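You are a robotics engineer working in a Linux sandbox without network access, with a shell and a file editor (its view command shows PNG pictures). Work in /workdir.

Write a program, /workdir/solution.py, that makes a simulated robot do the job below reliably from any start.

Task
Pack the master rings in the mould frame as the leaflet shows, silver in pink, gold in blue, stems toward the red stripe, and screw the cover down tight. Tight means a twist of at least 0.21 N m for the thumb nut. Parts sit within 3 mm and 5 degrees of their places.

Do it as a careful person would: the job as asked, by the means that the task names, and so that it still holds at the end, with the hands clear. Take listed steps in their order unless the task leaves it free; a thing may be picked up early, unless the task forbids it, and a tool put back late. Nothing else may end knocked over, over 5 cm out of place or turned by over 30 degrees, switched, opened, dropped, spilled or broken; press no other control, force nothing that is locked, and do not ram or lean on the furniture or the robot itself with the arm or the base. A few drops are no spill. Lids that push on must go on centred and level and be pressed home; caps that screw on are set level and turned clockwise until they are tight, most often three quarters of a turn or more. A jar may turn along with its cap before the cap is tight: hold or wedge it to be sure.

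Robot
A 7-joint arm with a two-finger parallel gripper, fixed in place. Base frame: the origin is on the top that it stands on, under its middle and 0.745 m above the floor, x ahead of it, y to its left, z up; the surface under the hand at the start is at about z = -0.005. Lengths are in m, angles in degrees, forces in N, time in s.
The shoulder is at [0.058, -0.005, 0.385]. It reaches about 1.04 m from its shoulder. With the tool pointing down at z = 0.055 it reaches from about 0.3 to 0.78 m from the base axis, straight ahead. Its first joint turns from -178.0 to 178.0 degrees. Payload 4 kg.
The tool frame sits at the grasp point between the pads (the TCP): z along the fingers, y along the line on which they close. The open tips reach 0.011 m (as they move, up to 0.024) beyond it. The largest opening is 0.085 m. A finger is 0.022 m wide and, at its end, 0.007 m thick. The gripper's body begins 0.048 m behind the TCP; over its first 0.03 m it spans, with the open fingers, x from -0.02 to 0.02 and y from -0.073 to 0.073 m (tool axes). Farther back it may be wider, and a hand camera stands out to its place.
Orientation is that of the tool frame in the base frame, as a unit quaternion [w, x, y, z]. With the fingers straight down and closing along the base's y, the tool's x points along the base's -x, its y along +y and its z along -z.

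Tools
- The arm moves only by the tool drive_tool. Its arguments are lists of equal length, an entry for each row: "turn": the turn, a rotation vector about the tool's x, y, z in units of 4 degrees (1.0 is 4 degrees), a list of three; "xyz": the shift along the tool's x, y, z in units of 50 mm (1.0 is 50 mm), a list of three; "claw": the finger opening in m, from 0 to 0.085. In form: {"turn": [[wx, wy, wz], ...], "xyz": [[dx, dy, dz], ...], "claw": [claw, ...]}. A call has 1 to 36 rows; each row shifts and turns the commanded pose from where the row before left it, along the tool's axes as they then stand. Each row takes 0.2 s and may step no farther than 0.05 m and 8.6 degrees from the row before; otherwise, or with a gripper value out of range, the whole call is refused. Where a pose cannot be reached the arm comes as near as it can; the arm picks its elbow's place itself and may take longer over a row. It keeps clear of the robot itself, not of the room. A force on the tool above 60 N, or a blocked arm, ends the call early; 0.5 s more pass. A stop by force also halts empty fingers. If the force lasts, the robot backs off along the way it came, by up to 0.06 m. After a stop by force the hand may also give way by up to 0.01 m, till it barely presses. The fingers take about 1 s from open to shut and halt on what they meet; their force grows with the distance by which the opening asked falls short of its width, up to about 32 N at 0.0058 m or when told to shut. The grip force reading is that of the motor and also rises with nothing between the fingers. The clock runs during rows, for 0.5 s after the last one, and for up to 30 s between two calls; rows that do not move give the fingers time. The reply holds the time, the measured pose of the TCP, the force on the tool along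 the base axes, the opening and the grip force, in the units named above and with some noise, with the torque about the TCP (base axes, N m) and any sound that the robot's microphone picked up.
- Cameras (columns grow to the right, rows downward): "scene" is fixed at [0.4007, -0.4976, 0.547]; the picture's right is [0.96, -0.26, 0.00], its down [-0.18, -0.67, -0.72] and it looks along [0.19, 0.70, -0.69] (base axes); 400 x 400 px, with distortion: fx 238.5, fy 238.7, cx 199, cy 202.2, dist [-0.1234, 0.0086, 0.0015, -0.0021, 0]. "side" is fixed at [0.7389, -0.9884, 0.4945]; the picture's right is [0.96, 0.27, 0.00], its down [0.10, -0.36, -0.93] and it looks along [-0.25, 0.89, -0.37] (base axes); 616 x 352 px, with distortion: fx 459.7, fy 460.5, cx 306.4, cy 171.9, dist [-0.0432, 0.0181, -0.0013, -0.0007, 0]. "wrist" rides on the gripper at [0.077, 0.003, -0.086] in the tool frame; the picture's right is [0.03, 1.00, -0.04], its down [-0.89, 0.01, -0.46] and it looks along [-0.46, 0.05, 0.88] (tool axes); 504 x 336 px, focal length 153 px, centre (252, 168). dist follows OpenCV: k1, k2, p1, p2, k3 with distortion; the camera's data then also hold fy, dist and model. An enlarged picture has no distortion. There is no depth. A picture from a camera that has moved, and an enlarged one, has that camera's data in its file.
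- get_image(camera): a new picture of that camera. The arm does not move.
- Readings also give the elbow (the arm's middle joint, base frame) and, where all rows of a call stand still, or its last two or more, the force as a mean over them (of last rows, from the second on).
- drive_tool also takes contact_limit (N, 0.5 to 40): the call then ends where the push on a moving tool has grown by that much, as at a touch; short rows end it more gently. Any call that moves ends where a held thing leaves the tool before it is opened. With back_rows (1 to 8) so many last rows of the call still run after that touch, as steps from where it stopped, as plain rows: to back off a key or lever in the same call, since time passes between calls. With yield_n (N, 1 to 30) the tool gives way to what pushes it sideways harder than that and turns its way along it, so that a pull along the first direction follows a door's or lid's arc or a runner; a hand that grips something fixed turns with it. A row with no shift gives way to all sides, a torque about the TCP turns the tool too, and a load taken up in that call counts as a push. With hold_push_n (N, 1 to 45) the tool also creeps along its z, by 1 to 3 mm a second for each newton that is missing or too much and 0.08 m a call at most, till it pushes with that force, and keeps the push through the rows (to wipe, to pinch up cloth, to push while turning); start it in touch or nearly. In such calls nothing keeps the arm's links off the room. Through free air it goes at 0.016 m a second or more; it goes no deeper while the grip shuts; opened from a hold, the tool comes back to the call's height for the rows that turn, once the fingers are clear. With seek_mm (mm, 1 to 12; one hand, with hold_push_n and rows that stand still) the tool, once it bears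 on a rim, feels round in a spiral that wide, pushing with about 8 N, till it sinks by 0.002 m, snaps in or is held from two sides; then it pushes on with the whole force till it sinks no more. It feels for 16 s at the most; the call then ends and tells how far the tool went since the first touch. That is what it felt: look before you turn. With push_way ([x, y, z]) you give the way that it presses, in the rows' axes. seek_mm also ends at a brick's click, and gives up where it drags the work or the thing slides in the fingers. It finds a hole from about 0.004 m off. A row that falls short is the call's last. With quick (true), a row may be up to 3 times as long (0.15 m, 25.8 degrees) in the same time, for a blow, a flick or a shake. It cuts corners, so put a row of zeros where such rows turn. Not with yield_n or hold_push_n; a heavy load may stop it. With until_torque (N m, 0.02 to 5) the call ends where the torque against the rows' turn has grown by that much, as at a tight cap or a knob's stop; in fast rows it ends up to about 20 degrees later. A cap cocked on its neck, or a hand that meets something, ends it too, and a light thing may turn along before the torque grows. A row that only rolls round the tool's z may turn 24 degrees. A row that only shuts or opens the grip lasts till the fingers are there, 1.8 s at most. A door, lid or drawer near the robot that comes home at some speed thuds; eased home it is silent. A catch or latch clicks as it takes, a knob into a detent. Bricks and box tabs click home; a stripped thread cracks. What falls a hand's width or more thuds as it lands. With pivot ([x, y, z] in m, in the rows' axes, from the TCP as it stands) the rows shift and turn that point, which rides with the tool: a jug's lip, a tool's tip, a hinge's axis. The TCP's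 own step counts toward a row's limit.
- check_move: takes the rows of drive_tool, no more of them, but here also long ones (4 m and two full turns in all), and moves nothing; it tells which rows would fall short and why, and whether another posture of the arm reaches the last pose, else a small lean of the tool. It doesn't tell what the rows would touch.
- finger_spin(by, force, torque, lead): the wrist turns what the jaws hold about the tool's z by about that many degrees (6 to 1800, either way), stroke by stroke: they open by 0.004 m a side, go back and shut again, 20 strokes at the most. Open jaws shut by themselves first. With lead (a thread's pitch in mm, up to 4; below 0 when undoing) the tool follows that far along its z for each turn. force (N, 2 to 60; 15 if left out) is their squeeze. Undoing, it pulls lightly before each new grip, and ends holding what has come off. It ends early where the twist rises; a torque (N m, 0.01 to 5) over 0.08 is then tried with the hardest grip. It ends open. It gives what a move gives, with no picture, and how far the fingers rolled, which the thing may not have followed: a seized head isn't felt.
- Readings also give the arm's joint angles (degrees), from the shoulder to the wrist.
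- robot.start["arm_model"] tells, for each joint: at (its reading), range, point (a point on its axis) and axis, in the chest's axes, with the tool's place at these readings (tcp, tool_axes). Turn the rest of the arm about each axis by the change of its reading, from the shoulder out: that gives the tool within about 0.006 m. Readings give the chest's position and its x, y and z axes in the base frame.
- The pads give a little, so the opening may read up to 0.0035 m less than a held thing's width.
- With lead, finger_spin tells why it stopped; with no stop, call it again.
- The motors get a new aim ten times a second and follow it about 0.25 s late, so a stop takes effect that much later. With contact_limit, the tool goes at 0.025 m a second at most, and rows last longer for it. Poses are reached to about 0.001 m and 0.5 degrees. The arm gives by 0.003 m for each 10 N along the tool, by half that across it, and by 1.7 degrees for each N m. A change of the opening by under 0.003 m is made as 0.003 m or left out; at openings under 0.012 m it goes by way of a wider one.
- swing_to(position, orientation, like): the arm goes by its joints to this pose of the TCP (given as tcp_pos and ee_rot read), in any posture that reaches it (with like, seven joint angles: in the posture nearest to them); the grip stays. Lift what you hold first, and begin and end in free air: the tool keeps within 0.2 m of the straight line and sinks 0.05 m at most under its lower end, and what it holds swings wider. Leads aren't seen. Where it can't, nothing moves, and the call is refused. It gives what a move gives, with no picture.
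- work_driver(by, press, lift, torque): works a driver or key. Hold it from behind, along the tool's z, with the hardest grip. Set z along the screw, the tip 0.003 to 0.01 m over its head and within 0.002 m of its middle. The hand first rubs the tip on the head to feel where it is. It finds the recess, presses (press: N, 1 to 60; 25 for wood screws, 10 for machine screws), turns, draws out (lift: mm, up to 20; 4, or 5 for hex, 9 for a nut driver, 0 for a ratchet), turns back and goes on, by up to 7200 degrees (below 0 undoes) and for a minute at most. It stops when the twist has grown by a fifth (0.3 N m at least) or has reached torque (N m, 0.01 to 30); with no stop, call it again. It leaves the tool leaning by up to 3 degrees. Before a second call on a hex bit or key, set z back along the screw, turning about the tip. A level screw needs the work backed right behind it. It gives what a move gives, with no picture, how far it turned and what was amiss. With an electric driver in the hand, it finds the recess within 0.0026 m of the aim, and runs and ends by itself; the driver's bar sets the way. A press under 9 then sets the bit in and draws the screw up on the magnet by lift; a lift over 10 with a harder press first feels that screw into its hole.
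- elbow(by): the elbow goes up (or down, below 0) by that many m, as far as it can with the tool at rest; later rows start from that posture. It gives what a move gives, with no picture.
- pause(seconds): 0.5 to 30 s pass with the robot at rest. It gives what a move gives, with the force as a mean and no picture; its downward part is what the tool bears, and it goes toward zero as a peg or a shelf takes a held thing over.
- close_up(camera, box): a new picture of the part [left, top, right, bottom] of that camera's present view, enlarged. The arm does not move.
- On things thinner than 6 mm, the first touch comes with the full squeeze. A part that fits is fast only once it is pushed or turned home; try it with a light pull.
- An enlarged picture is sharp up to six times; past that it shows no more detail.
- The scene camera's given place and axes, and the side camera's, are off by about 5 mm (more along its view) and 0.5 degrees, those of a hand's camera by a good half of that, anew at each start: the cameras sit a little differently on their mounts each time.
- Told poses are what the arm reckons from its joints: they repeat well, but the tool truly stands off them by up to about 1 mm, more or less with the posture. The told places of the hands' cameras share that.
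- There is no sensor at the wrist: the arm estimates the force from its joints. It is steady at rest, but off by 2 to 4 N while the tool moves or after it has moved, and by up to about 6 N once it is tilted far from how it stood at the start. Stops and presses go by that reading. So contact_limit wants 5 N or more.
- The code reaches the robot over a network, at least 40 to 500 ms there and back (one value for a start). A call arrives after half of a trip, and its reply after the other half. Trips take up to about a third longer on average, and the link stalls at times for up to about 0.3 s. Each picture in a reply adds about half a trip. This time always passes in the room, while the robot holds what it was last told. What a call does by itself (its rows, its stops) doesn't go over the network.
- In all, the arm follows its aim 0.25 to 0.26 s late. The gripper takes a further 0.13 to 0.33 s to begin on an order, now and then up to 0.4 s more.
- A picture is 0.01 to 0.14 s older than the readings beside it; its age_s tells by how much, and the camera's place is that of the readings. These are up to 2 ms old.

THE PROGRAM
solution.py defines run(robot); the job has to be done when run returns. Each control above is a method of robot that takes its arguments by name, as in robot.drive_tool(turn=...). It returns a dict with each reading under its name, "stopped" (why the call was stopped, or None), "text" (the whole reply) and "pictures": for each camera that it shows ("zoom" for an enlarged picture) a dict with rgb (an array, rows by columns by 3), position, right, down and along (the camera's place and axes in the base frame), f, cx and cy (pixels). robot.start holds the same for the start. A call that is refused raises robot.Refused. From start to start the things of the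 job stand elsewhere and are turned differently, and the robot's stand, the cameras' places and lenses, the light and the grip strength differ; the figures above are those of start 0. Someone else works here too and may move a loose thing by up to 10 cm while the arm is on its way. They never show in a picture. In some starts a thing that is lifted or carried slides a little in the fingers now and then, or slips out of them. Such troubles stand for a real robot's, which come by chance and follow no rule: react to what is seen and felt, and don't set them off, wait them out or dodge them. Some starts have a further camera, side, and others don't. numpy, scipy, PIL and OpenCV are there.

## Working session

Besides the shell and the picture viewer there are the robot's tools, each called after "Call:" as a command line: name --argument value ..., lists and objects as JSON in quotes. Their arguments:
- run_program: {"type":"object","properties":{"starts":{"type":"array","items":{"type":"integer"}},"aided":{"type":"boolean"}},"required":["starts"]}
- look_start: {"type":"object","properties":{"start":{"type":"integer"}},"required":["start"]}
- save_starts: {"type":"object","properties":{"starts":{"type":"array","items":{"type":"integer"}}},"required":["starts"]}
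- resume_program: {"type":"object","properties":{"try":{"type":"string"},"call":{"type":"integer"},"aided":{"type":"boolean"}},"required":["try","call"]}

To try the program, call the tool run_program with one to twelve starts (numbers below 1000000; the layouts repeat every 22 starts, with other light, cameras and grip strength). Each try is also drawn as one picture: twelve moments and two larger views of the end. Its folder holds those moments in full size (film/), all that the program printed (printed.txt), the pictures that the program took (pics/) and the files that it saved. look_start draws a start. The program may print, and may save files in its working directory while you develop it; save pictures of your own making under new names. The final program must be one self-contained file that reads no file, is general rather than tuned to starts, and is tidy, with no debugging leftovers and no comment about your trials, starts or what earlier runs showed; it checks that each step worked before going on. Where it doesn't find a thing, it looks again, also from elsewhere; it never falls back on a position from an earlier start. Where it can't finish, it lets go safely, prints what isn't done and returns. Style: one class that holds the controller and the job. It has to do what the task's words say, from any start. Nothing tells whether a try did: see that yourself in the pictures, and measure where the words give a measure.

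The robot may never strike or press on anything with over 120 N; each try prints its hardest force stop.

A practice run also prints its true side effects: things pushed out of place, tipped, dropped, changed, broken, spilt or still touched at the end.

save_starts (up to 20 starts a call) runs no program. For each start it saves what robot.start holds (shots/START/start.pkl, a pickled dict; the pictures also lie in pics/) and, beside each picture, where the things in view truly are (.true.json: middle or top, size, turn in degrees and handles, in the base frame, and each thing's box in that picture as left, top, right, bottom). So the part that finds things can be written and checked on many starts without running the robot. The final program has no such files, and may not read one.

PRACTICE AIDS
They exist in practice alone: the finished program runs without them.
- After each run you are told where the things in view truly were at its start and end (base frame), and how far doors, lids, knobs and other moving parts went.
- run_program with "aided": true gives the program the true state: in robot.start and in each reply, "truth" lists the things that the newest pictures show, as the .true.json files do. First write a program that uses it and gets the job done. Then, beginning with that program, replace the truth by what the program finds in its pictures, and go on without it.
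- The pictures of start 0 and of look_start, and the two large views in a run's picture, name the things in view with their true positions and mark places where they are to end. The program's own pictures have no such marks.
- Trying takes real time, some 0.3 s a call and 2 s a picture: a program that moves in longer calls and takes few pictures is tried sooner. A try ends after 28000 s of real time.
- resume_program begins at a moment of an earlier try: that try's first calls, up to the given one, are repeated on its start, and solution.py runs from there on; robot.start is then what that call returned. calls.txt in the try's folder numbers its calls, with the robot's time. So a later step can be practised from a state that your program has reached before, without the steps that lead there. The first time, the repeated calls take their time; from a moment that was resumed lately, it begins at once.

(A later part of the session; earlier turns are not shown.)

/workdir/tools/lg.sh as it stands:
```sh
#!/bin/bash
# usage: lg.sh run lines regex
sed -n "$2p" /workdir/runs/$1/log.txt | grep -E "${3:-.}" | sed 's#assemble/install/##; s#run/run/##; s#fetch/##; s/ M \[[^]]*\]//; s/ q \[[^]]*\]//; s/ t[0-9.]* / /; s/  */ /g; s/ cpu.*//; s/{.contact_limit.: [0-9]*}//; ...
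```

```bash
cd /workdir; cat src/70_handling.py
```

```text
    # ------------------------------------------------------------ handling

    def hold(self, part, yaw, tilt, depth, offset=0.0, skew=0.0):
        """A way to hold a part: the tool's pose on it, and the width between the fingers.

        offset moves the fingers along their width; by skew the part turns as they close.
        """
        kind, by_stem = part.kind.split()[-1], offset in STEM_HOLDS
        widths = {"frame": 2 * WINDOW_X - WINDOW[0], "cover": KNOB,
                  "ring": STEM_WIDTH if by_stem else SIZE["ring"][0]}
        width = self.unit * widths.get(kind, SIZE[kind][int(yaw % 180 == 0)])
        pose, tip = self.attitude(yaw, tilt, 0), self.tip(width)
        face = self.apply(pose, self.shell((-0.011, 0, tip - 0.038), (0.011, 0, tip), MM))
        top = face[:, 2].min() + depth * MM
        pose[:3, 3] = *-face[face[:, 2] < top, :2].mean(axis=0), -top
        pose[:3, 3] += self.apply(self.turn(Z, yaw % 180), (offset, 0, KNOB_HEIGHT * (kind == "cover"))) * self.unit
        righted, size = np.eye(4), np.multiply(SIZE[part.kind], self.unit)
        if part.kind == "tumbled nut":
            axis = part.pose[:3, 2]
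            top = part.pose[:3, 3] + (Z - axis) * HEAD_HEIGHT / 2 * self.unit
            pose = inv(part.pose) @ self.shift(*top) @ self.turn(Z, self.bearing(axis) - 90) @ pose
            righted = self.turn(Z, self.bearing(pose[:3, 1]))
        elif part.kind == "lying pin":
            righted = self.shift(*size * (0, np.sign(offset), -1) / 2) @ self.turn(X, -90 * np.sign(offset))
        elif by_stem:
            stem = self.shift(0, 0, -size[2] / 2)
            righted = stem @ self.turn(Y, self.bearing(part.pose[2, 2::-2])) @ inv(stem)
            pose = righted @ pose
        elif part.kind.startswith("upturned"):
            righted = self.above(self.turn(X, 180), -size[2])
        spare = (6 if kind == "ring" else 12) * MM + 0.03 * np.sin(np.radians(abs(skew)))
        return SimpleNamespace(kind=kind, pose=self.turn(Z, skew) @ pose, grip=inv(pose) @ righted,
                               width=width, opening=min(width + spare, OPEN),
                               depth=depth * MM, side="stem" if by_stem else (yaw % 180, offset))

    @staticmethod
    def slack(kind):
        """How far the fingers open to let go. Wider round a ring, they would wedge in the frame."""
        return (1.8 if kind == "ring" else 4.5) * MM

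    def effort(self, tool, gap, boxes, rise):
        """A cost for working at a pose and coming down to it from a height."""
        cost = self.strain(tool)
        if np.isfinite(cost):
            cost = max(cost, self.strain(self.above(tool, rise))) + self.risk(tool, gap, boxes)
        return cost

    def best_turn(self, kind, seat, grip, width, boxes):
        """Of the ways round that a part may take its seat, the easiest, and its cost."""
        def tool(turn):
            return self.above(self.base.pose @ turn, ENTRY[kind][1] * self.unit) @ inv(grip)

        def twist(turn):
            outward = self.wrist(tool(turn))
            return (1 - outward @ tool(turn)[:3, 0] / norm(outward)) / 2

        def effort(turn):
            return self.effort(tool(turn), width + self.slack(kind), boxes, 0.06)

        best = self.cheapest([(twist(turn), turn) for turn in self.turns(kind, seat)], effort)
        return best, np.inf if best is None else effort(best)

    @staticmethod
    def styles(part, direct):
        """The arguments of hold, with their costs, for seating a part directly or for shifting it."""
        kind, handling, skews = part.kind, HANDLING[part.kind], (0,)
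        sides = [(abs(offset) / 20, yaw, offset) for yaw in handling.yaws for offset in handling.offsets]
        if kind in ("bed", "pad") and not direct:
            sides, skews = sides + [(5, 0, 0), (5, 180, 0)], (0, 8, -8, 15, -15)
        elif kind == "ring" and not direct:
            sides = [(abs(offset) / 4, yaw, offset) for yaw in ANY_WAY for offset in (0, 7, -7)]
            sides += [(2, yaw, offset) for yaw in ACROSS for offset in STEM_HOLDS]
        elif kind == "ring" and part.pose[2, 2] < 0.997:
            return
        for (cost, yaw, offset), skew, tilt in itertools.product(sides, skews, range(-40, 66, 5)):
            depth, fits = handling.depth + min(abs(tilt) / 20, 1.5), True
            if direct:
                fits = abs(tilt) <= handling.tilt
            elif kind in RUBBER:
                depth, fits = 9.0, kind != "upturned bed" or offset * tilt * (180 - yaw) <= 0
            elif offset in STEM_HOLDS:
                depth += 1.4
            elif kind == "ring":
                fits = offset == 0 or abs(tilt) <= 5
            if fits:
                yield cost + max(tilt / 10, -tilt / 6) + abs(skew) / 4, (yaw, tilt, depth, offset, skew)

    def choose_hold(self, part, seat):
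        """The best hold on a part, and whether it serves to put the part into its seat."""
        here, there = self.scenery(), self.scenery([part])

        def seating(hold):
            return self.best_turn(hold.kind, seat, hold.grip, hold.width, there)[1]

        def effort(option):
            hold = self.hold(part, *option[0])
            tool, upright_tilt = part.pose @ hold.pose, self.bearing((-hold.grip[2, 2], hold.grip[0, 2]))
            cost = (self.effort(tool, hold.opening, here, 0.04) + 13 * part.misses.count(hold.side)
                    + max(0, upright_tilt - 75, -60 - upright_tilt) / 3)
            if part.kind == "ring" and cost < 120:
                cost += max(self.risk(self.backed(tool, rise * MM), hold.opening, here) for rise in (2.5, 6))
            return cost + seating(hold) if option[1] and cost < 120 else cost

        options, detour, direct = [], 0, sorted(self.styles(part, True))
        if seat is not None and direct:
            options += [(cost, (style, True)) for cost, style in direct]
            detour = 10 + min(20, *(seating(self.hold(part, *style)) for _, style in direct[:10]))
        if "pin" not in part.kind:
            options += [(cost + detour, (style, False)) for cost, style in self.styles(part, False)]
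        option = self.cheapest(options, effort, 120)
        if option is None:
            raise self.Trouble(f"the {part.kind} cannot be reached")
        return self.hold(part, *option[0]), option[1]

    def close_in(self, part, hover):
        """Comes to a tool pose given in a part's frame, measuring the part on the way.

        Views in the hand's last attitude come first, since they share the arm's errors.
        A plate in the hand may hide the mould from near by; then the far view has to do.
        """
        expected, tool, near = part.pose, part.pose @ hover, None
        far = (self.face(part, [tool], [tool], distance=0.13 + self.extent(part.kind))
               and self.sight(part, 0.015))
        if far:
            self.relocate(part, far[1])
            near = self.try_travel(part.pose @ hover) and self.sight(part, 0.015)
        if near and self.measure(part, [far, near]):
            self.relocate(part, self.fit([near], part.kind, (1, 1, 0, 0, 0, 0.2), part, pose=part.pose))
        elif near or not far or self.held is None or self.held.kind not in ("frame", "cover"):
            self.relocate(part, expected)
            if not self.inspect(part, 0.015):
                self.relocate(part, expected)
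                raise self.Trouble(f"the {part.kind} is not where it was")
        distance, angle = self.difference(expected, part.pose)
        if distance > 8 * MM or angle > (14 if part.fallen else 9):
            raise self.Trouble(f"the {part.kind} has moved")
        distance, angle = self.difference(self.tool, part.pose @ hover)
        if distance > 6 * MM or angle > 6:
            self.travel(part.pose @ hover)

    def pick(self, part, hold, direct):
        """Takes a part and lifts it clear.

        A ring leaves little room for error: the fingers feel for its top, or for what it lies on.
        """
        hover = inv(part.pose) @ self.backed(part.pose @ hold.pose, hold.depth + 0.022)
        self.set_claw(max(NARROW, hold.opening))
        self.close_in(part, hover)
        if part.kind == "ring" and direct:
            part.pose = self.above(part.pose, np.clip(self.probe(part.pose), -2 * MM, 2 * MM))
            self.travel(part.pose @ hover)
        self.set_claw(hold.opening)
        tool, beyond = part.pose @ hold.pose, 2 * MM * (part.kind == "ring" and not direct)
        self.settle(self.backed(tool, hold.depth + 2 * MM), 0.4 * MM)
        part.misses.append(hold.side)
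        touched = self.feel(self.backed(tool, -beyond), 1.5 * MM if beyond else 3 * MM)
        if self.difference(self.tool, tool)[0] > 2 * MM + beyond:
            raise self.Trouble(f"the fingers do not get round the {part.kind}")
        if (part.kind in SUNK and not (touched or beyond or self.lies_on(part, self.base))
                and self.difference(self.tool, tool)[0] > 0.4 * MM):
            self.settle(tool, 0.25 * MM)
        self.set_claw(hold.width - 3.5 * MM if part.kind in RUBBER else 0)
        if abs(self.gap - hold.width) > min(4 * MM, hold.width / 2) or not self.squeezing():
            raise self.Trouble(f"the fingers missed the {part.kind}")
        part.kind, part.fallen = hold.kind, False
        part.pose = part.origin = tool @ hold.grip
        self.held, self.grip, self.width = part, hold.grip.copy(), hold.width
        self.grip[::2, 3] = (inv(self.tool) @ part.pose)[::2, 3]
        for x in {"frame": (-50, -25, 0, 25, 50), "bed": (0,)}.get(part.kind, ()):
            self.vacated.append(self.apply(part.pose, X * x * self.unit)[:2])
        self.lift(0.035)
        part.misses = []

    def check_grip(self):
        """Measures how the held part sits in the fingers.

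        One view cannot tell a shift from a slide down, and the latter is far likelier.
        A pin that is seen from its side shows too little.
        """
        part, kind = self.held, self.held.kind
        eye = (inv(self.grip) @ self.mount)[:3, 3]
        if kind == "pin" and eye[2] < norm(eye) / 2:
            return
        model = f"held {kind}" if kind in ("pin", "ring") else kind
        points = self.apply(self.tool, self.load())
        view = self.look(np.vstack([points + 8 * MM, points - 8 * MM, points - 0.012 * Z]))
        tool = self.tool_in(view)
        pinch = self.apply(tool, Z * (self.tip(self.gap) - HANDLING[kind].depth * MM / 2))
        pinch = self.shift(*pinch) @ self.attitude(self.bearing(tool[:3, 1]) + 90, 0, 0)
        freedom = (0.25, 0.4, 1.5, 0.3, 1.5, 0.3 if kind in ROUND else 1)
        known = tool @ self.grip

        def fitted(slide):
            slid = pinch @ self.motion((slide[0], 0, slide[1], 0, slide[2], 0)) @ inv(pinch) @ known
            return self.fit([(view, slid)], model, freedom, part, (6, 4, 3, 2), pivot=pinch)

        slides = [(np.abs(slide) @ (0.04, 0.01, 0.006) + 0.08 * any(slide), slide) for slide in SLIDES]
        slide = self.cheapest(slides, lambda slide: 1 - self.likeness(view, model, fitted(slide), part), 0.5)
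        if slide is not None:
            pose = fitted(slide)
            self.grip = inv(tool) @ self.above(pose, min(0, known[2, 3] - pose[2, 3]))

    def release(self):
        """Lets the held part go where it is, and lifts the fingers clear."""
        part, self.held = self.held, None
        part.pose = self.tool @ self.grip
        self.set_claw(max(NARROW, max(self.gap, self.width - 0.3 * MM) + self.slack(part.kind)))
        self.lift(0.035)

    def place(self, seat):
        """Puts the held part into its seat, which is given in the base's frame."""
        part, kind = self.held, self.held.kind
        host = self.every("frame")[0] if kind in SUNK else self.base
        entry, release = np.multiply(ENTRY[kind], self.unit)
        self.check_grip()
        seat, _ = self.best_turn(kind, seat, self.grip, self.width, self.scenery())
        if seat is None:
            raise self.Trouble(f"the seat of the {kind} is out of reach")
        self.close_in(host, self.above(inv(host.seat) @ seat, entry + 0.015) @ inv(self.grip))
        for distance, direction in NUDGES:
            self.check_grip()
            tool = self.base.pose @ seat @ inv(self.grip)
            tool[:3, 3] += self.turn(Z, self.bearing(tool[:3, 1]) + direction)[:3, 1] * distance * MM
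            self.settle(self.above(tool, entry + 1.5 * MM))
            touched = self.feel(self.above(tool, -5 * MM), 2 * MM)
            if touched and -3.5 * MM < self.tool[2, 3] - tool[2, 3] < release:
                self.release()
                part.pose = self.base.pose @ seat
                return
            self.move(self.above(tool, entry + 6 * MM), 5 * MM)
        raise self.Trouble(f"the {kind} does not go in")

    def centre(self, ring, seat):
        """Pushes a ring that leans half in its recess to the middle, by closing in on its seat."""
        boxes = self.scenery([ring])
        options = [(abs(tilt) / 5, self.base.pose @ seat @ self.hold(ring, yaw, tilt, 0.5).pose)
                   for yaw in ACROSS for tilt in range(-15, 16, 5)]
        tool = self.cheapest(options, lambda tool: self.effort(self.above(tool, 0.01), 0.04, boxes, 0.04))
        if tool is None:
            return
        self.set_claw(42 * self.unit)
        self.travel(self.above(tool, 0.04))
        self.settle(self.above(tool, 0.016))
        for opening in (27, 23):
            self.feel(tool)
            self.lift(MM)
            self.set_claw(opening * self.unit)
        self.set_claw(26 * self.unit)
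        self.lift(0.035)

    def clearing(self):
        """A pose for the held part where a larger one lay and it is easy to take, or None.

        If the hand cannot turn it right way up, it is stood on edge so that it tips that way.
        """
        kind, boxes, options = self.held.kind, self.scenery(), []
        upright, load = self.hold(self.held, 90, 0, HANDLING[kind].depth), self.apply(inv(self.grip), self.load())
        leans = (0, 25, -25, 50, -50, 70, -70, 90, -90) if self.grip[2, 2] > -0.8 and kind in TOPPLED else (0,)
        for spot, yaw, lean in itertools.product(self.vacated, ANY_WAY, leans):
            pose = self.shift(*spot, 0) @ self.turn(Z, yaw) @ self.turn(self.grip[1, :3], lean)
            pose[2, 3] = self.table - self.apply(pose, load)[:, 2].min()
            points = self.apply(pose, load)
            space = min(self.distances(points, boxes).min(), self.room(points).min())
            options.append((self.difference(self.tool @ self.grip, pose)[1] / 180 + (lean / 30) ** 2
                            + 30 * max(0, 1 - space / 0.025) ** 2, pose))

        def effort(pose):
            cost = self.effort(self.above(pose, 3 * MM) @ inv(self.grip), self.gap + 6 * MM, boxes, 0.05)
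            level = self.resting(pose, kind, 0)
            return cost if cost > 30 else cost + min(
                self.effort(level @ turn @ upright.pose, upright.opening, boxes, 0.05)
                for turn in (np.eye(4), self.turn(Z, 180)))

        return self.cheapest(options, effort, 30)

    def resting(self, pose, kind, floor):
        """Where a part lies flat under a pose, on something that is floor mm high."""
        height = self.table + (floor + SIZE[kind][2]) * self.unit
        return self.shift(*pose[:2, 3], height) @ self.turn(Z, self.bearing(pose[:3, 0]))

    def set_aside(self):
        """Puts the held part down on a free spot, or else where it was taken from."""
        part, pose = self.held, self.clearing()
        pose = part.origin if pose is None else pose
        tool = pose @ inv(self.grip)
        self.travel(self.above(tool, 0.04))
        self.settle(self.above(tool, 0.015))
        lowest = self.apply(tool, self.skin(self.gap)[0])[:, 2].min()
        self.feel(self.above(tool, max(0.5 * MM, self.table + MM - lowest)), 3 * MM)
        self.release()
        part.pose, part.fallen = pose, pose[2, 2] < 0.99

    # ------------------------------------------------------------ screwing

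    def stroke_plan(self, nut):
        """The holds, STROKE_STEP apart, of the longest clear stroke on a nut."""
        boxes, best = self.scenery([nut]), []
        home = self.above(nut.pose, -self.thread_left(nut))
        heading = self.bearing(nut.pose[:3, 3] - SHOULDER) - self.bearing(nut.pose[:3, 0])
        for tilt in (0, -8, 8, -15, 15):
            run = []
            for yaw in np.arange(132, -133, -STROKE_STEP):
                hold = self.hold(nut, heading + yaw, tilt, HANDLING["nut"].depth)
                clear = self.effort(home @ hold.pose, hold.opening, boxes, 0.04) < 2.5
                run = run + [hold] if clear else []
                best = max(best, run, key=len)
            if len(best) > 9:
                break
        if len(best) < 7:
            raise self.Trouble("there is no room to turn the nut")
        return best

    def thread_left(self, nut):
        """How far a nut is above the cover."""
        return nut.pose[2, 3] - SIZE["nut"][2] * self.unit - self.every("cover")[0].pose[2, 3]

    def twists(self, poses):
        """The twist readings at rest after each small turn along the poses."""
        readings = []
        for start, end in zip(poses, poses[1:]):
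            for pose in self.between(start, end, degrees=3):
                self.follow([pose])
                readings.append(self.reply["moment"][2])
        return readings

    def stroke(self, nut, holds, sense=1, test=False):
        """Turns a nut through holds, and goes back open. Tells whether the nut resisted.

        A test measures the twist against that of the same turns with open fingers.
        """
        lead = sense * PITCH * self.unit * STROKE_STEP / 360
        sinks = np.minimum(lead * np.arange(len(holds)), max(0, self.thread_left(nut)))
        poses = [self.above(nut.pose, -sink) @ hold.pose for sink, hold in zip(sinks, holds)]
        if test:
            idle = np.mean(self.twists(poses[:3])[1:])
            self.set_claw(0)
            resisted = max(self.twists(poses[2:7])) - idle > TIGHT
        else:
            self.set_claw(0)
            resisted = bool(self.follow(poses[1:], until_torque=2 * TIGHT if sense > 0 else 1.0))
        self.set_claw(holds[0].width + 8 * MM)
        reached = np.argmin([self.difference(self.tool, pose)[1] for pose in poses])
        nut.pose = self.above(nut.pose, -sinks[reached])
        self.follow([nut.pose @ hold.pose for hold in [*holds[reached::-2], holds[0]]], quick=True)
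        return resisted

    def straddle(self, nut, hold):
        """Brings the open fingers down beside a nut on its stud."""
        self.set_claw(hold.opening)
        self.close_in(nut, self.above(hold.pose, 0.03))
        self.settle(self.above(nut.pose @ hold.pose, hold.depth + 2 * MM), 0.3 * MM)
        self.feel(nut.pose @ hold.pose, 3 * MM)

    def tighten(self, nut):
        """Screws a nut down. Tells whether it has passed the test of its twist twice."""
        holds, passed = self.stroke_plan(nut), 0
        self.straddle(nut, holds[0])
        for _ in range(8 + int(3000 / STROKE_STEP / (len(holds) - 1))):
            if self.stroke(nut, holds) or self.thread_left(nut) < 0.1 * MM:
                passed = passed + 1 if self.stroke(nut, holds, test=True) else 0
            if passed == 2:
                break
        self.lift(0.035)
        return passed == 2

    def unscrew(self, nut):
        """Turns a nut back till it is off the thread."""
        holds = self.stroke_plan(nut)[::-1]
        self.straddle(nut, holds[0])
        for _ in range(4 + int(3000 / STROKE_STEP / (len(holds) - 1))):
            if self.thread_left(nut) < (NUT_TRAVEL + PITCH) * self.unit:
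                self.stroke(nut, holds, -1)
        self.lift(0.035)
```

```bash
cd /workdir; cat src/80_job.py src/99_run.py; for r in 89 90 98 99 100 101; do echo == $r; grep -n TROUBLE runs/060_start$r/log.txt | cut -c1-160; done
```

```text
    # ------------------------------------------------------------- the job

    def find_again(self, part):
        """Looks for a part nearby and then everywhere. Tells whether it was found."""
        def found(kind, pose, radius):
            part.kind, there = kind, False
            self.relocate(part, pose)
            try:
                there = self.inspect(part, radius)
            finally:
                if not there:
                    part.kind = known[0]
                    self.relocate(part, known[1])
            return there

        known = part.kind, part.pose
        kinds = TOPPLED.get(part.kind.split()[-1], (part.kind,)) * (part.seat is None)
        ways = [(kind, self.resting(part.pose, kind, floor)) for floor in (0, 14, 30) for kind in kinds]
        if part.fallen:
            ways = ways + [known] + [(part.kind, part.origin)] * (part.kind == "pin")
        elif found(*known, 0.02) or found(*known, 0.13):
            return True
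        else:
            ways, part.fallen = [known] + ways, part.seat is None
        if any(found(*way, radius) for radius in (0.05, 0.14) for way in ways):
            return True
        if self.held:
            self.set_aside()
        for roll in (0, 25):
            _, views = self.survey(roll)
            for kind, level in [(kind, pose[2, 3]) for kind, pose in ways[:2]]:
                poses = self.candidates(kind, views, level)[:4]
                if any(found(kind, self.above(pose, level - pose[2, 3]), 0.03) for pose in poses):
                    return True
        return False

    def fetch(self, part, seat):
        """Gets a part into the hand in a way that suits its seat."""
        if part.kind == "nut" and seat is not None and self.at_seat(part, seat, 4 * MM, 0):
            self.unscrew(part)
        for other in self.every("nut"):
            if (other.seat is None and self.lies_on(other, part, 8 * MM)
                    and other.pose[2, 3] > part.pose[2, 3] + 8 * MM and self.find_again(other)):
                self.fetch(other, None)
        for _ in range(1 if seat is None else 3):
            hold, direct = self.choose_hold(part, seat)
            self.pick(part, hold, direct)
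            if direct:
                return
            self.set_aside()
            if part.fallen and not self.find_again(part):
                break
        if seat is not None:
            raise self.Trouble(f"the {part.kind} cannot be taken the right way")

    def at_seat(self, part, seat, distance, angle):
        """Whether a part is over or in its seat, within a distance and an angle."""
        step = inv(self.nearest_turn(part.kind, self.base.pose @ seat, part.pose)) @ part.pose
        return (part.kind in STOCK and norm(step[:2, 3]) < distance
                and (part.kind in ROUND or abs(self.bearing(step[:3, 0])) < angle))

    def confirm(self, part, seat):
        """Checks that a part sits in its seat. Parts in the frame are pressed home for that."""
        if part.kind in SUNK:
            frame, goal = self.every("frame")[0], self.base.pose @ seat
            spots = (-4,) if part.kind == "ring" else (20, -20)
            heights = [self.probe(goal @ self.shift(0, y * self.unit, 0), True) for y in spots]
            sighting = self.face(frame, distance=0.17) and self.sight(frame, 0.015)
            if not sighting:
                if self.find_again(self.base):
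                    self.probe(frame.pose, True)
                raise self.Trouble("the frame is not where it was")
            view, pose = sighting
            self.relocate(frame, pose)
            part.pose = self.fit([(view, self.base.pose @ seat)], part.kind, (1, 1, 0, 0, 0, 1.5), part)
            seated = (-2 * MM < min(heights) and max(heights) < SEATED + 0.4 * MM
                      and self.likeness(view, part.kind, part.pose, part) > 0.5)
        else:
            seated = (self.inspect(part, 0.01)
                      and abs(part.pose[2, 3] - (self.base.pose @ seat)[2, 3]) < 2 * MM)
        if not seated or not self.at_seat(part, seat, 2.5 * MM, 4):
            raise self.Trouble(f"the {part.kind} does not sit in its place")
        measured = inv(self.base.pose) @ part.pose
        part.seat = measured if part.kind in SUNK else self.nearest_turn(part.kind, seat, measured)
        part.pose, part.fallen = self.base.pose @ part.seat, False

    def withdraw(self):
        """Frees the fingers of what they are not meant to hold, and lifts them."""
        if self.held is None:
            self.set_claw(max(NARROW, self.claw, self.gap + 5 * MM * self.squeezing()))
        self.lift(np.clip(self.table + 0.12 - self.tool[2, 3], 0, 0.06))

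    def install(self, part, seat):
        """Brings a part to its seat, trying again after mishaps."""
        trouble, confirmations, self.unreached = None, 0, []
        entrance = self.above(seat, NUT_TRAVEL * self.unit * (part.kind == "nut"))
        for attempt in range(ATTEMPTS):
            try:
                if attempt:
                    self.withdraw()
                    if self.held and (self.held is not part or attempt % 2 == 0):
                        self.set_aside()
                    if not (self.find_again(self.base) and (self.held or self.find_again(part))):
                        break
                leaning = part.kind == "ring" and not self.held and abs(part.pose[2, 0]) > 0.25
                if leaning and attempt % 3 == 1 and self.at_seat(part, seat, 0.01, 30):
                    self.centre(part, seat)
                    continue
                if self.held or confirmations == 2 or not self.at_seat(part, seat, 4 * MM, 8):
                    confirmations = 0
                    if self.held is None:
                        self.fetch(part, entrance)
                    self.place(entrance)
                firm = part.kind != "nut" or self.tighten(part)
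                confirmations += 1
                self.confirm(part, seat)
                if not firm:
                    self.faults.append("a nut is down but does not show the full twist")
                return
            except self.Trouble as error:
                trouble = error
        raise trouble

    def assemble(self):
        self.take_stock()
        while self.steps:
            kind, colour, position = self.steps[0]
            part = next(part for part in self.every(kind) if part.seat is None and part.colour == colour)
            seat = self.shift(*np.multiply(position, self.unit))
            if kind == "ring":
                bed = min(self.every("bed"), key=lambda bed: self.difference(bed.seat, seat)[0])
                seat = bed.seat @ self.shift(0, RECESS_Y * self.unit, 0)
            self.install(part, seat)
            self.steps.pop(0)

    def retire(self):
        """Puts down what the hand holds, and takes the hand clear."""
        for _ in range(3):
            try:
                self.withdraw()
                if self.held is None:
                    return
                self.set_aside()
            except (self.Trouble, self.robot.Refused) as error:
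                print(f"While letting go: {error}.")

    def run(self):
        try:
            self.assemble()
        except (self.Trouble, self.robot.Refused) as error:
            names = [f"{colour or ''} {kind}".strip() for kind, colour, _ in self.steps]
            self.faults += [str(error), f"not in place: {', '.join(names)}"]
        self.retire()
        print(f"Not done: {'; '.join(self.faults)}." if self.faults
              else "The mould is packed, and both nuts are tight.")

def run(robot):
    Job(robot).run()
== 89
== 90
522:DBG TROUBLE the bed slipped out of the fingers run/run/assemble/install/fetch/pick/lift/move/follow/note
605:DBG TROUBLE the bed slipped out of the fingers run/run/assemble/install/place/feel/move/follow/note
1103:DBG TROUBLE the cover is not where it was run/run/assemble/install/fetch/pick/close_in
== 98
1198:DBG TROUBLE the cover does not go in run/run/assemble/install/place
1722:DBG TROUBLE the nut does not sit in its place run/run/assemble/install/confirm
== 99
507:DBG TROUBLE the bed slipped out of the fingers run/run/assemble/install/place/close_in/face/try_travel/follow/note
569:DBG TROUBLE the bed slipped out of the fingers run/run/assemble/install/fetch/set_aside/travel/try_travel/swing/note
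765:DBG TROUBLE the upturned bed cannot be taken the right way run/run/assemble/install/fetch
973:DBG TROUBLE the upturned bed cannot be taken the right way run/run/assemble/install/fetch
1178:DBG TROUBLE the upturned bed cannot be taken the right way run/run/assemble/install/fetch
1375:DBG TROUBLE the upturned bed cannot be taken the right way run/run/assemble/install/fetch
1567:DBG TROUBLE the upturned bed cannot be taken the right way run/run/assemble/install/fetch
1768:DBG TROUBLE the upturned bed cannot be taken the right way run/run/assemble/install/fetch
1972:DBG TROUBLE the upturned bed cannot be taken the right way run/run/assemble/install/fetch
2178:DBG TROUBLE the upturned bed cannot be taken the right way run/run/assemble/install/fetch
2353:DBG TROUBLE the bed slipped out of the fingers run/run/assemble/install/fetch/set_aside/settle/follow/note
2563:DBG TROUBLE the upturned bed cannot be taken the right way run/run/assemble/install/fetch
== 100
== 101
573:DBG TROUBLE the bed slipped out of the fingers run/run/assemble/install/place/settle/follow/note
623:DBG TROUBLE the bed slipped out of the fingers run/run/assemble/install/fetch/pick/lift/move/follow/note
668:DBG TROUBLE the bed slipped out of the fingers run/run/assemble/install/fetch/pick/lift/move/follow/note
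728:DBG TROUBLE the bed slipped out of the fingers run/run/assemble/install/fetch/pick/lift/move/follow/note
787:DBG TROUBLE the bed slipped out of the fingers run/run/assemble/install/fetch/pick/lift/move/follow/note
857:DBG TROUBLE the bed slipped out of the fingers run/run/assemble/install/fetch/set_aside/feel/move/follow/note
955:DBG TROUBLE the bed slipped out of the fingers run/run/assemble/install/place/settle/follow/note
1717:DBG TROUBLE the nut is not where it was run/run/assemble/install/fetch/pick/close_in
```

```bash
cd /workdir; cat dev/t_full.py dev/dbg.py | head -150; tools/lg.sh 060_start99 '500,770' 'TROUBLE|choose_hold|inspect|clearing|release|pick ' | head -70
```

```text
def run(robot):
    spy = Spy(robot); j = spy.job = Job(spy)
    guarded(spy, j, Job.run)

import pickle, time, traceback
np.set_printoptions(suppress=True, precision=2, linewidth=200)
LOG = open('log.txt', 'w')
def log(*a):
    print(*a, file=LOG, flush=True)
class Spy:
    def __init__(s, robot):
        s.r = robot; s.start = robot.start; s.Refused = robot.Refused; s.shots = []; s.states = {}; s.n = 0; s.job = None; s.truth = robot.start.get('truth')
    def __getattr__(s, name):
        def call(**kw):
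            s.states[s.n] = s.state(); s.n += 1
            who = '/'.join(f.name for f in traceback.extract_stack()[:-1] if f.name in vars(Job) and f.name not in ('run', 'follow', 'move'))
            try: r = getattr(s.r, name)(**kw)
            except s.Refused as e:
                s.n -= 1; log(f'#{s.n} {name} REFUSED {who}', e, kw.get('like') and np.round(kw['like'])); raise
            if r.get('truth'): s.truth = r['truth']
            if 'tcp_pos' in r:
                opts = {k: v for k, v in kw.items() if k not in ('turn', 'xyz', 'claw', 'position', 'orientation', 'like')}
                log(f"#{s.n} t{r['time']} {who}", len(kw.get('xyz', ())), opts or '', np.array(r['tcp_pos']) * 1e3, 'q', np.round(r['joint angles']).astype(int), 'F', r['ft_force'], 'M', r['moment'], 'gap', round(r['finger_gap'] * 1e3, 1), r['finger_force'], (r['stopped'] or '')[:70], *[l for l in r['text'].splitlines() if 'sound' in l or 'heard' in l])
            elif r.get('pictures'):
                pic = next(iter(r['pictures'].values()))
                log(f'#{s.n} shot {len(s.shots)} {who}')
                j = s.job
                s.shots.append(dict(tag='wide' if name == 'get_image' else 'zoom', who=who, T=j.tool.copy(), q=j.joints, gap=j.gap, pic=pic, truth=r.get('truth') or [],
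                    state=s.state(), n=s.n))
            return r
        return call
    def state(s):
        return pickle.dumps({k: v for k, v in vars(s.job).items() if k not in ('robot', 'reply', 'lens', 'heights', 'field', 'spectra', 'skins', 'arm', 'outskirts')})
    def dump(s):
        pickle.dump(dict(start=s.start, heights=s.job.heights, states=s.states), open('states.pkl', 'wb'))
        if s.shots:
            s.shots[0]['start'] = s.start; s.shots[0]['heights'] = s.job.heights
            pickle.dump(s.shots, open('shots.pkl', 'wb'))
def fmt(j, p): return f"{np.round(p[:3,3]*1e3,1)} {j.bearing(p[:3,0]):.1f}"
def wrapper(name, after, before=None):
    f = getattr(Job, name)
    def g(self, *a, **k):
        t = time.process_time(); b = before(self, *a, **k) if before else None; r = f(self, *a, **k)
        try: log('DBG', name, after(self, r if before is None else (r, b), *a, **k), f'cpu {time.process_time() - t:.1f}')
        except Exception as e: log('DBG', name, 'ERR', repr(e))
        return r
    setattr(Job, name, g)
NAME = {'base':'mould clamp base','frame':'double mould frame','cover':'cover plate','bed':'rubber bed','pad':'rubber pad','ring':'master ring','pin':'guide pin','lying pin':'guide pin','nut':'thumb nut','tumbled nut':'thumb nut','upturned nut':'thumb nut','upturned bed':'rubber bed','block':'pin block'}
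def versus(j, kind, pose, frame=None):
    h = SIZE[kind][2]
    c = j.apply(pose, np.multiply({'base': (0, 0, (STUD_HEIGHT - h) / 2), 'cover': (0, 0, (KNOB_HEIGHT - h) / 2), 'ring': (0, (11 - STEM) / 2, -3)}.get(kind, (0, 0, -h / 2)), j.unit))
    ts = [t for t in j.robot.truth or [] if t['name'] == NAME[kind]]
    if not ts: return ''
    t = min(ts, key=lambda t: norm(t['centre'] - c)); R = (pose if frame is None else frame)[:3, :3]
    dy = 0 if kind in ROUND else j.wrap((t['yaw'] - j.bearing(pose[:3, 0])) * (1 if kind in KEYED else 2)) / (1 if kind in KEYED else 2)
    return f"TRUE {np.round((t['centre'] - c) @ R * 1e3, 1)} yaw {dy:.1f} tilt {t['tilt']}/{np.degrees(np.arccos(min(1, pose[2,2]))):.0f}"
wrapper('sight', lambda j, r, part, radius: f"{part.kind} {part.colour} r{radius:.3f} " + (f"{fmt(j, r[1])} {j.support(r[0], part.kind, r[1], part)}" if r else 'NONE ' + versus(j, part.kind, part.pose)))
wrapper('measure', lambda j, r, part, s: f"{part.kind} {fmt(j, part.pose)} {r} {versus(j, part.kind, part.pose)}")
wrapper('calibrate', lambda j, r, b, s: f"{r} unit {j.unit*1e3:.4f} table {j.table*1e3:.2f} corr {j.correction[:3,3]*1e3} {j.rotation_vector(j.correction)} {fmt(j, b.pose)}")
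wrapper('probe', lambda j, r, *a, **k: f"{r*1e3:.2f}")
wrapper('choose_hold', lambda j, r, part, seat: f"{part.kind} yaw {j.bearing(r[0].pose[:3,0]):.0f} tilt {np.degrees(np.arcsin(r[0].pose[2,0])):.0f} direct {r[1]} side {r[0].side}")
wrapper('close_in', lambda j, r, part, hover: f"{part.kind} {fmt(j, part.pose)} {versus(j, part.kind, part.pose)}")
wrapper('check_grip', lambda j, r: f"{j.held.kind} d {np.round((j.grip - r[1])[:3,3]*1e3,1)} {np.round(j.rotation_vector(j.grip @ inv(r[1])),1)} {versus(j, j.held.kind, j.tool @ j.grip, j.tool)}", lambda j: j.grip.copy())
wrapper('place', lambda j, r, seat: f"{r[1].kind} done", lambda j, seat: j.held)
wrapper('confirm', lambda j, r, part, seat: f"{part.kind} {np.round((part.seat - seat)[:3,3]*1e3,1)} {versus(j, part.kind, j.base.pose @ seat)}")
wrapper('stroke', lambda j, r, nut, holds, sense=1, test=False: f"{len(holds)} test {test} {r} left {j.thread_left(nut)*1e3:.2f}")
wrapper('find_again', lambda j, r, part: f"{part.kind} {r} {fmt(j, part.pose)}")
def _trouble(self, *a):
    Exception.__init__(self, *a); log('DBG TROUBLE', *a, '/'.join(f.name for f in traceback.extract_stack()[:-1] if f.name in vars(Job)))
Job.Trouble.__init__ = _trouble
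def resumed(robot, blob):
    import zlib, base64
    d = pickle.loads(zlib.decompress(base64.b64decode(blob)))
    spy = Spy(robot); spy.start = d['start']; spy.n = d['n']; j = spy.job = Job(spy)
    vars(j).update(pickle.loads(d['state'])); j.heights = d['heights']; j.map_room(0.03)
    if 'tcp_pos' in robot.start: j.note(robot.start)
    else: j.rest()
    return spy, j
def guarded(spy, j, body):
    t0 = time.time()
    try: body(j)
    except Exception as e:
        log(traceback.format_exc()); print('FAILED', repr(e))
    finally:
        spy.dump(); print('real', round(time.time() - t0), 'cpu', round(time.process_time()), 'MB', __import__('resource').getrusage(0).ru_maxrss // 1024)
def truth(j, *kinds):
    j.look(); b = inv(j.base.pose)
    for t in j.robot.truth:
        if t['name'] in [NAME[k] for k in kinds]:
            print('  ', t['name'][-5:], np.round(j.apply(b, t['centre']) * 1e3, 1), round(j.wrap(t['yaw'] - j.bearing(j.base.pose[:3, 0]))), t['tilt'], end='')
    print(' | z', round(j.tool[2, 3] * 1e3, 1), 'gap', j.gap, j.reply['ft_force'])
def where(j, ring, seat, note=''):
    """true ring centre relative to its seat"""
    j.look(); g = inv(j.base.pose @ seat)
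    ts = [t for t in j.robot.truth if t['name'] == 'master ring']
    if not ts: print(note, 'unseen'); return None
    t = ts[-1 if ring.colour == 'gold' else 0]
    p = j.shift(*t['centre']) @ j.turn(Z, t['yaw'] + 180 * (t['tilt'] > 90)) @ j.shift(0, (STEM - 11) / 2 * j.unit, 3 * j.unit)
    print(note, np.round((g @ p)[:3, 3] * 1e3, 1), round(j.bearing((g @ p)[:3, 0])), 'tilt', t['tilt'])
    return p
DBG TROUBLE the bed slipped out of the fingers place/close_in/face/try_travel/follow/note
#411 find_again/inspect/face/try_travel 3 [185.7 422.8 224.3] F [-0.4, -0.3, 1.0] gap 48.3 0.1 
#412 find_again/inspect/face/try_travel/swing 0 [342.4 308.6 230.2] F [-0.7, -0.4, 0.4] gap 48.3 0.2 
#413 find_again/inspect/face/try_travel/swing 0 [423. 146.1 238.1] F [-0.4, -0.3, 0.2] gap 48.3 0.0 
#414 find_again/inspect/face/try_travel/swing/rest 0 {'seconds': 0.5} [422.9 146.4 238. ] F [-0.4, -0.1, 0.3] gap 48.3 0.1 
#415 find_again/inspect/face/try_travel 2 [422.8 146.3 236.9] F [-0.1, -0.4, 0.5] gap 48.3 0.1 
#416 shot 122 find_again/inspect/sight/look
#417 find_again/inspect/face/try_travel 2 [422.8 146.3 237. ] F [0.1, -0.4, 0.6] gap 48.3 0.2 
#418 find_again/inspect/face/try_travel/swing 0 [492.8 55.2 152.2] F [0.2, -1.1, -0.1] gap 48.3 0.0 
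#419 find_again/inspect/face/try_travel/swing/rest 0 {'seconds': 0.5} [492.9 55.4 152.6] F [-0.2, -1.1, -0.1] gap 48.3 0.0 
#420 find_again/inspect/face/try_travel 2 [492.8 55.4 152.5] F [0.0, -1.2, 0.0] gap 48.3 0.0 
#421 shot 123 find_again/inspect/sight/look
#422 find_again/inspect/face/try_travel 2 [493.4 56.4 173.2] F [0.0, 0.2, 0.2] gap 48.3 0.1 
#423 find_again/inspect/face/try_travel/swing 0 [334.1 313.4 171.4] F [-0.2, -0.2, 0.1] gap 48.3 0.2 
#424 find_again/inspect/face/try_travel/swing 0 [ 56.1 398.9 172.9] F [0.6, 0.8, 0.0] gap 48.3 0.2 
#425 find_again/inspect/face/try_travel/swing/rest 0 {'seconds': 0.5} [ 56.4 398.8 172.8] F [0.7, 1.0, -0.1] gap 48.3 0.0 
#426 find_again/inspect/face/try_travel 3 [ 56. 399.3 125. ] F [0.1, -0.7, -0.1] gap 48.3 0.1 
#427 shot 124 find_again/inspect/sight/look
#428 find_again/inspect/face/try_travel 3 [105.1 332.7 108.6] F [-1.2, 0.0, 0.7] gap 48.3 0.0 
#429 shot 125 find_again/inspect/sight/look
#430 find_again/inspect/face/try_travel 3 [ 56.3 399.6 124.6] F [0.9, 0.1, 0.2] gap 48.3 0.1 
#431 shot 126 find_again/inspect/sight/look
#432 find_again/inspect/face/try_travel 2 [ 56.3 399.7 124.5] F [1.2, -0.3, 0.5] gap 48.3 0.1 
#433 find_again/inspect/face/try_travel/swing 0 [ 30.2 386.3 129.9] F [0.6, 0.1, 0.1] gap 48.3 0.1 
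#434 find_again/inspect/face/try_travel/swing/rest 0 {'seconds': 0.5} [ 30.4 386.5 129.9] F [0.6, 0.0, -0.5] gap 48.3 0.1 
#435 find_again/inspect/face/try_travel 2 [ 31.2 385.8 129.6] F [-0.1, -0.2, -0.4] gap 48.3 0.1 
#436 shot 127 find_again/inspect/sight/look
DBG choose_hold upturned bed yaw -90 tilt 55 direct False side (90, 15)
DBG TROUBLE the bed slipped out of the fingers set_aside/travel/try_travel/swing/note
#457 find_again/inspect/face/try_travel 3 [228.5 411.9 187. ] F [0.1, -3.0, -0.2] gap 47.5 0.1 
#458 find_again/inspect/face/try_travel/swing 0 [362.3 285. 164. ] F [-1.8, -1.4, 0.2] gap 47.5 0.1 
#459 find_again/inspect/face/try_travel/swing 0 [521.8 58.9 177.3] F [0.0, -0.3, 0.2] gap 47.5 0.1 
#460 find_again/inspect/face/try_travel/swing/rest 0 {'seconds': 0.5} [521.7 58.9 177.2] F [-0.2, -0.3, 0.1] gap 47.5 0.1 
#461 find_again/inspect/face/try_travel 2 [522.1 57.9 177.1] F [-0.1, 0.2, 1.1] gap 47.5 0.1 
#462 shot 130 find_again/inspect/sight/look
#463 find_again/inspect/face/try_travel 5 [402.7 89.4 152.4] F [0.5, -0.4, -1.1] gap 47.5 0.0 
#464 shot 131 find_again/inspect/sight/look
#465 find_again/inspect/face/try_travel 2 [403. 89.3 152.5] F [0.3, -0.7, 0.3] gap 47.5 0.0 
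#466 find_again/inspect/face/try_travel/swing 0 [330.1 268.9 126.4] F [0.7, -0.5, 0.6] gap 47.5 0.1 
#467 find_again/inspect/face/try_travel/swing 0 [164.4 389. 107.9] F [-0.4, -0.2, -0.9] gap 47.5 0.2 
#468 find_again/inspect/face/try_travel/swing/rest 0 {'seconds': 0.5} [164.8 389.1 108. ] F [-0.3, -0.2, -1.1] gap 47.5 0.1 
#469 find_again/inspect/face/try_travel 2 [163.4 389.8 108.7] F [0.1, 0.2, -0.8] gap 47.5 0.1 
#470 shot 132 find_again/inspect/sight/look
#471 find_again/inspect/face/try_travel 2 [163.4 389.7 108.7] F [0.0, 0.3, -0.7] gap 47.5 0.0 
#472 find_again/inspect/face/try_travel/swing 0 [ 73.1 372.2 107.5] F [0.6, 0.9, 0.7] gap 47.5 0.0 
#473 find_again/inspect/face/try_travel/swing/rest 0 {'seconds': 0.5} [ 73.2 372.2 107.6] F [0.5, 0.9, 0.5] gap 47.5 0.2 
#474 find_again/inspect/face/try_travel 2 [ 72.3 371.1 107.5] F [0.5, 0.8, 0.8] gap 47.5 0.0 
#475 shot 133 find_again/inspect/sight/look
#476 find_again/inspect/face/try_travel 3 [155.7 360.4 125.8] F [-0.7, 0.3, -0.7] gap 47.5 0.0 
#477 shot 134 find_again/inspect/sight/look
#478 find_again/inspect/face/try_travel 4 [264.6 331.4 163.5] F [-0.9, -0.4, 0.1] gap 47.5 0.0 
#479 shot 135 find_again/inspect/sight/look
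DBG choose_hold upturned bed yaw 90 tilt 15 direct False side (90, -15)
#504 set_aside/release/set_claw 2 [182.5 469.1 23.5] F [1.2, 0.7, -0.7] gap 47.5 0.0 
#505 set_aside/release/lift 5 [182.1 468.6 58.4] F [0.8, 0.7, 0.3] gap 47.5 0.0 
#506 find_again/inspect/face/try_travel 7 [182.2 468.7 215.3] F [-0.4, -0.6, 0.0] gap 47.5 0.1 
#507 find_again/inspect/face/try_travel/swing 0 [181.7 406. 213.4] F [0.3, 0.5, -0.9] gap 47.5 0.0 
#508 find_again/inspect/face/try_travel/swing 0 [174.6 361.5 219.3] F [0.5, 0.9, -1.2] gap 47.5 0.0 
#509 find_again/inspect/face/try_travel/swing/rest 0 {'seconds': 0.5} [174.7 361.6 219.3] F [0.3, 0.8, -1.1] gap 47.5 0.1 
#510 find_again/inspect/face/try_travel 4 [174.2 361.2 138.2] F [-0.1, 0.8, 0.5] gap 47.5 0.0 
#511 shot 138 find_again/inspect/sight/look
#512 find_again/inspect/face/try_travel 4 [133.5 441.4 107.2] F [1.1, -1.1, -0.1] gap 47.5 0.0 
#513 shot 139 find_again/inspect/sight/look
#514 find_again/inspect/face/try_travel 4 [174.5 361.7 138.1] F [0.1, 0.3, -1.6] gap 47.5 0.2 
#515 shot 140 find_again/inspect/sight/look
#516 find_again/inspect/face/try_travel 2 [174.3 361.6 138.8] F [0.2, 0.1, -1.3] gap 47.5 0.0 
#517 find_again/inspect/face/try_travel/swing 0 [180.3 395.3 110. ] F [-0.1, -1.0, -0.8] gap 47.5 0.0 
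#518 find_again/inspect/face/try_travel/swing 0 [183.6 415.1 144.9] F [-1.4, -1.5, 0.4] gap 47.5 0.2 
#519 find_again/inspect/face/try_travel/swing/rest 0 {'seconds': 0.5} [183.6 415.2 144.8] F [-1.2, -1.3, 0.4] gap 47.5 0.1 
#520 find_again/inspect/face/try_travel 3 [183.5 415.5 98.3] F [0.4, -1.5, 0.7] gap 47.5 0.1 
```

```bash
cd /workdir; tools/lg.sh 060_start99 '500,800' '^DBG' | head -70; cat tools/show.py | head -40
```

```text
DBG check_grip bed d [-0.1 -0.2 0.9] [ 0. 1.4 -0.5] TRUE [-0.3 0.7 -0.7] yaw -0.6 tilt 0/1
DBG TROUBLE the bed slipped out of the fingers place/close_in/face/try_travel/follow/note
DBG sight base None r0.020 [491.1 157.4 8.6] -16.6 [0.92 1. nan 0.92]
DBG sight base None r0.020 [491.9 156.7 8.6] -16.6 [0.9 0.97 nan 0.92]
DBG measure base [491.6 157. 8.6] -16.6 True TRUE [-0.5 -0.1 -0.1] yaw -0.4 tilt 0/0
DBG find_again base True [491.6 157. 8.6] -16.6
DBG sight bed pink r0.050 NONE TRUE [16.9 -5.3 -0.7] yaw 152.4 tilt 180/0
DBG sight bed pink r0.050 NONE TRUE [16.9 -5.3 -0.7] yaw 152.4 tilt 180/0
DBG sight upturned bed pink r0.050 [126.4 439.5 7.7] -150.9 [1.]
DBG sight upturned bed pink r0.020 [126.2 439.7 8. ] -150.8 [1.]
DBG measure upturned bed [126.4 439.6 7.6] -150.9 True TRUE [ 0.1 -0.5 -1.1] yaw -0.1 tilt 180/0
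DBG find_again upturned bed True [126.4 439.6 7.6] -150.9
DBG choose_hold upturned bed yaw -90 tilt 55 direct False side (90, 15)
DBG sight upturned bed pink r0.015 [126.4 439.3 7.4] -150.8 [1.]
DBG sight upturned bed pink r0.015 [126.4 439.7 7.3] -150.8 [1.]
DBG measure upturned bed [126.3 439.6 7.1] -150.8 True TRUE [ 0.1 -0.5 -0.5] yaw -0.2 tilt 180/0
DBG close_in upturned bed [126.4 439.7 7.1] -150.8 TRUE [ 0.2 -0.4 -0.5] yaw -0.2 tilt 180/0
DBG TROUBLE the bed slipped out of the fingers set_aside/travel/try_travel/swing/note
DBG sight base None r0.020 [491.2 157.4 8.6] -16.5 [0.68 0.55 nan 0.88]
DBG sight base None r0.020 [492.2 156.9 8.6] -16.7 [0.92 0.68 nan 0.96]
DBG measure base [492. 157.2 8.6] -16.6 True TRUE [-0.9 -0.5 -0.1] yaw -0.4 tilt 0/0
DBG find_again base True [492. 157.2 8.6] -16.6
DBG sight bed pink r0.050 [182.2 441.6 7.1] -31.5 [0.86 1. 1. ]
DBG sight bed pink r0.020 [182.2 441.3 8. ] 42.6 [0.68 1. 1. ]
DBG measure bed [190.4 436.1 5.8] 79.1 False TRUE [ 10.7 -7. -13.7] yaw -25.1 tilt 180/104
DBG sight upturned bed pink r0.050 [196.6 457.9 7.7] -125.8 [1.]
DBG sight upturned bed pink r0.020 [196.8 457.7 7.4] -125.8 [1.]
DBG measure upturned bed [196.7 457.8 7.2] -125.8 True TRUE [ 0.3 -0.7 -0.7] yaw -0.2 tilt 180/0
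DBG find_again upturned bed True [196.7 457.8 7.2] -125.8
DBG choose_hold upturned bed yaw 90 tilt 15 direct False side (90, -15)
DBG sight upturned bed pink r0.015 [196.5 457.6 7.6] -125.8 [1.]
DBG sight upturned bed pink r0.015 [196.3 458.3 7.2] -125.9 [1.]
DBG measure upturned bed [196.5 458. 7.1] -125.8 True TRUE [ 0.3 -0.4 -0.6] yaw -0.2 tilt 180/0
DBG close_in upturned bed [196.3 458.3 7.1] -125.8 TRUE [ 0.5 -0.1 -0.6] yaw -0.2 tilt 180/0
DBG sight bed pink r0.050 NONE TRUE [-0.9 0.1 -0.7] yaw 179.8 tilt 180/0
DBG sight bed pink r0.050 NONE TRUE [-0.9 0.1 -0.7] yaw 179.8 tilt 180/0
DBG sight upturned bed pink r0.050 [197.5 458.2 7.4] -125.6 [1.]
DBG sight upturned bed pink r0.020 [197.1 458.3 7.3] -125.5 [1.]
DBG measure upturned bed [197.3 458.2 7.8] -125.6 True TRUE [-0.5 -0.7 -1.3] yaw -0.4 tilt 180/0
DBG find_again upturned bed True [197.3 458.2 7.8] -125.6
DBG choose_hold upturned bed yaw 90 tilt 15 direct False side (90, -15)
DBG sight upturned bed pink r0.015 [197.4 458. 7.9] -125.5 [1.]
DBG sight upturned bed pink r0.015 [197.6 458.5 6.9] -125.6 [1.]
DBG measure upturned bed [197.7 458.4 6.9] -125.5 True TRUE [-0.1 -0.9 -0.4] yaw -0.5 tilt 180/0
DBG close_in upturned bed [197.6 458.5 6.9] -125.6 TRUE [-0. -0.8 -0.4] yaw -0.4 tilt 180/0
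DBG sight bed pink r0.050 NONE TRUE [ 0.8 -0.2 -0.7] yaw 179.6 tilt 180/0
DBG sight bed pink r0.050 NONE TRUE [ 0.8 -0.2 -0.7] yaw 179.6 tilt 180/0
DBG sight upturned bed pink r0.050 [197.5 457.6 7.4] -125.7 [1.]
DBG sight upturned bed pink r0.020 [197.2 458.2 7.1] -125.8 [1.]
DBG measure upturned bed [197.3 457.8 7.7] -125.7 True TRUE [ 0. -0.4 -1.2] yaw -0.3 tilt 180/0
DBG find_again upturned bed True [197.3 457.8 7.7] -125.7
DBG choose_hold upturned bed yaw 90 tilt 15 direct False side (90, -15)
DBG sight upturned bed pink r0.015 [197.6 457.7 7.8] -125.7 [1.]
DBG sight upturned bed pink r0.015 [197.4 458.1 7.1] -125.8 [1.]
DBG measure upturned bed [197.6 457.9 7.5] -125.8 True TRUE [ 0.2 -0.5 -1. ] yaw -0.2 tilt 180/0
DBG close_in upturned bed [197.4 458. 7.5] -125.8 TRUE [ 0.2 -0.3 -1. ] yaw -0.2 tilt 180/0
DBG sight bed pink r0.050 NONE TRUE [ 0.8 -1.1 -0.7] yaw -179.2 tilt 180/0
DBG sight bed pink r0.050 NONE TRUE [ 0.8 -1.1 -0.7] yaw -179.2 tilt 180/0
DBG sight upturned bed pink r0.050 [196.4 457.6 7.3] -125.2 [1.]
DBG sight upturned bed pink r0.020 [196.3 458. 7.4] -125.3 [1.]
DBG measure upturned bed [196.4 457.8 7.6] -125.3 True TRUE [ 0.1 -0.4 -1.1] yaw 0.3 tilt 180/0
DBG find_again upturned bed True [196.4 457.8 7.6] -125.3
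DBG TROUBLE the upturned bed cannot be taken the right way fetch
DBG sight base None r0.020 [491.5 157.5 8.6] -16.7 [0.76 1. nan 1. ]
DBG sight base None r0.020 [491.9 156.5 8.6] -16.6 [0.91 0.97 nan 0.96]
DBG measure base [491.6 156.9 8.6] -16.7 True TRUE [-0.6 -0.1 -0.1] yaw -0.3 tilt 0/0
DBG find_again base True [491.6 156.9 8.6] -16.7
DBG sight bed pink r0.050 NONE TRUE [ 0.1 -0.4 -0.7] yaw -179.7 tilt 180/0
DBG sight bed pink r0.050 NONE TRUE [ 0.1 -0.4 -0.7] yaw -179.7 tilt 180/0
DBG sight upturned bed pink r0.050 [196.5 457.9 7.5] -125.3 [1.]
# show.py cols scale run:shot[:kind] ...   overlays the job's belief for held part / given kind
import sys; sys.path.insert(0,'/workdir/tools')
from off import *
C={}; ims=[]; lab=[]
for a in sys.argv[3:]:
    a=a.split(':')
    if a[0]: run=a[0]
    if run not in C: C={run:pickle.load(open(glob.glob(f'/workdir/runs/{run}')[0]+'/shots.pkl','rb'))}
    S=C[run]; j,v=restore(S,int(a[1])); sc=float(sys.argv[2]); im=cv2.resize(v.rgb.astype(np.uint8),None,fx=sc,fy=sc,interpolation=cv2.INTER_CUBIC if sc>1 else cv2.INTER_AREA)
    for kind in a[2:]:
        if kind=='held': overlay(j,v,j.held.kind,j.tool_in(v)@j.grip,im,j.held,sc)
        for p in j.every(kind):
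            if p is not j.held: overlay(j,v,kind,p.pose,im,p,sc)
    ims.append(im); lab.append(run[-2:]+':'+a[1])
grid(ims,int(sys.argv[1]),'/workdir/tmp/a.png',1,lab)
```

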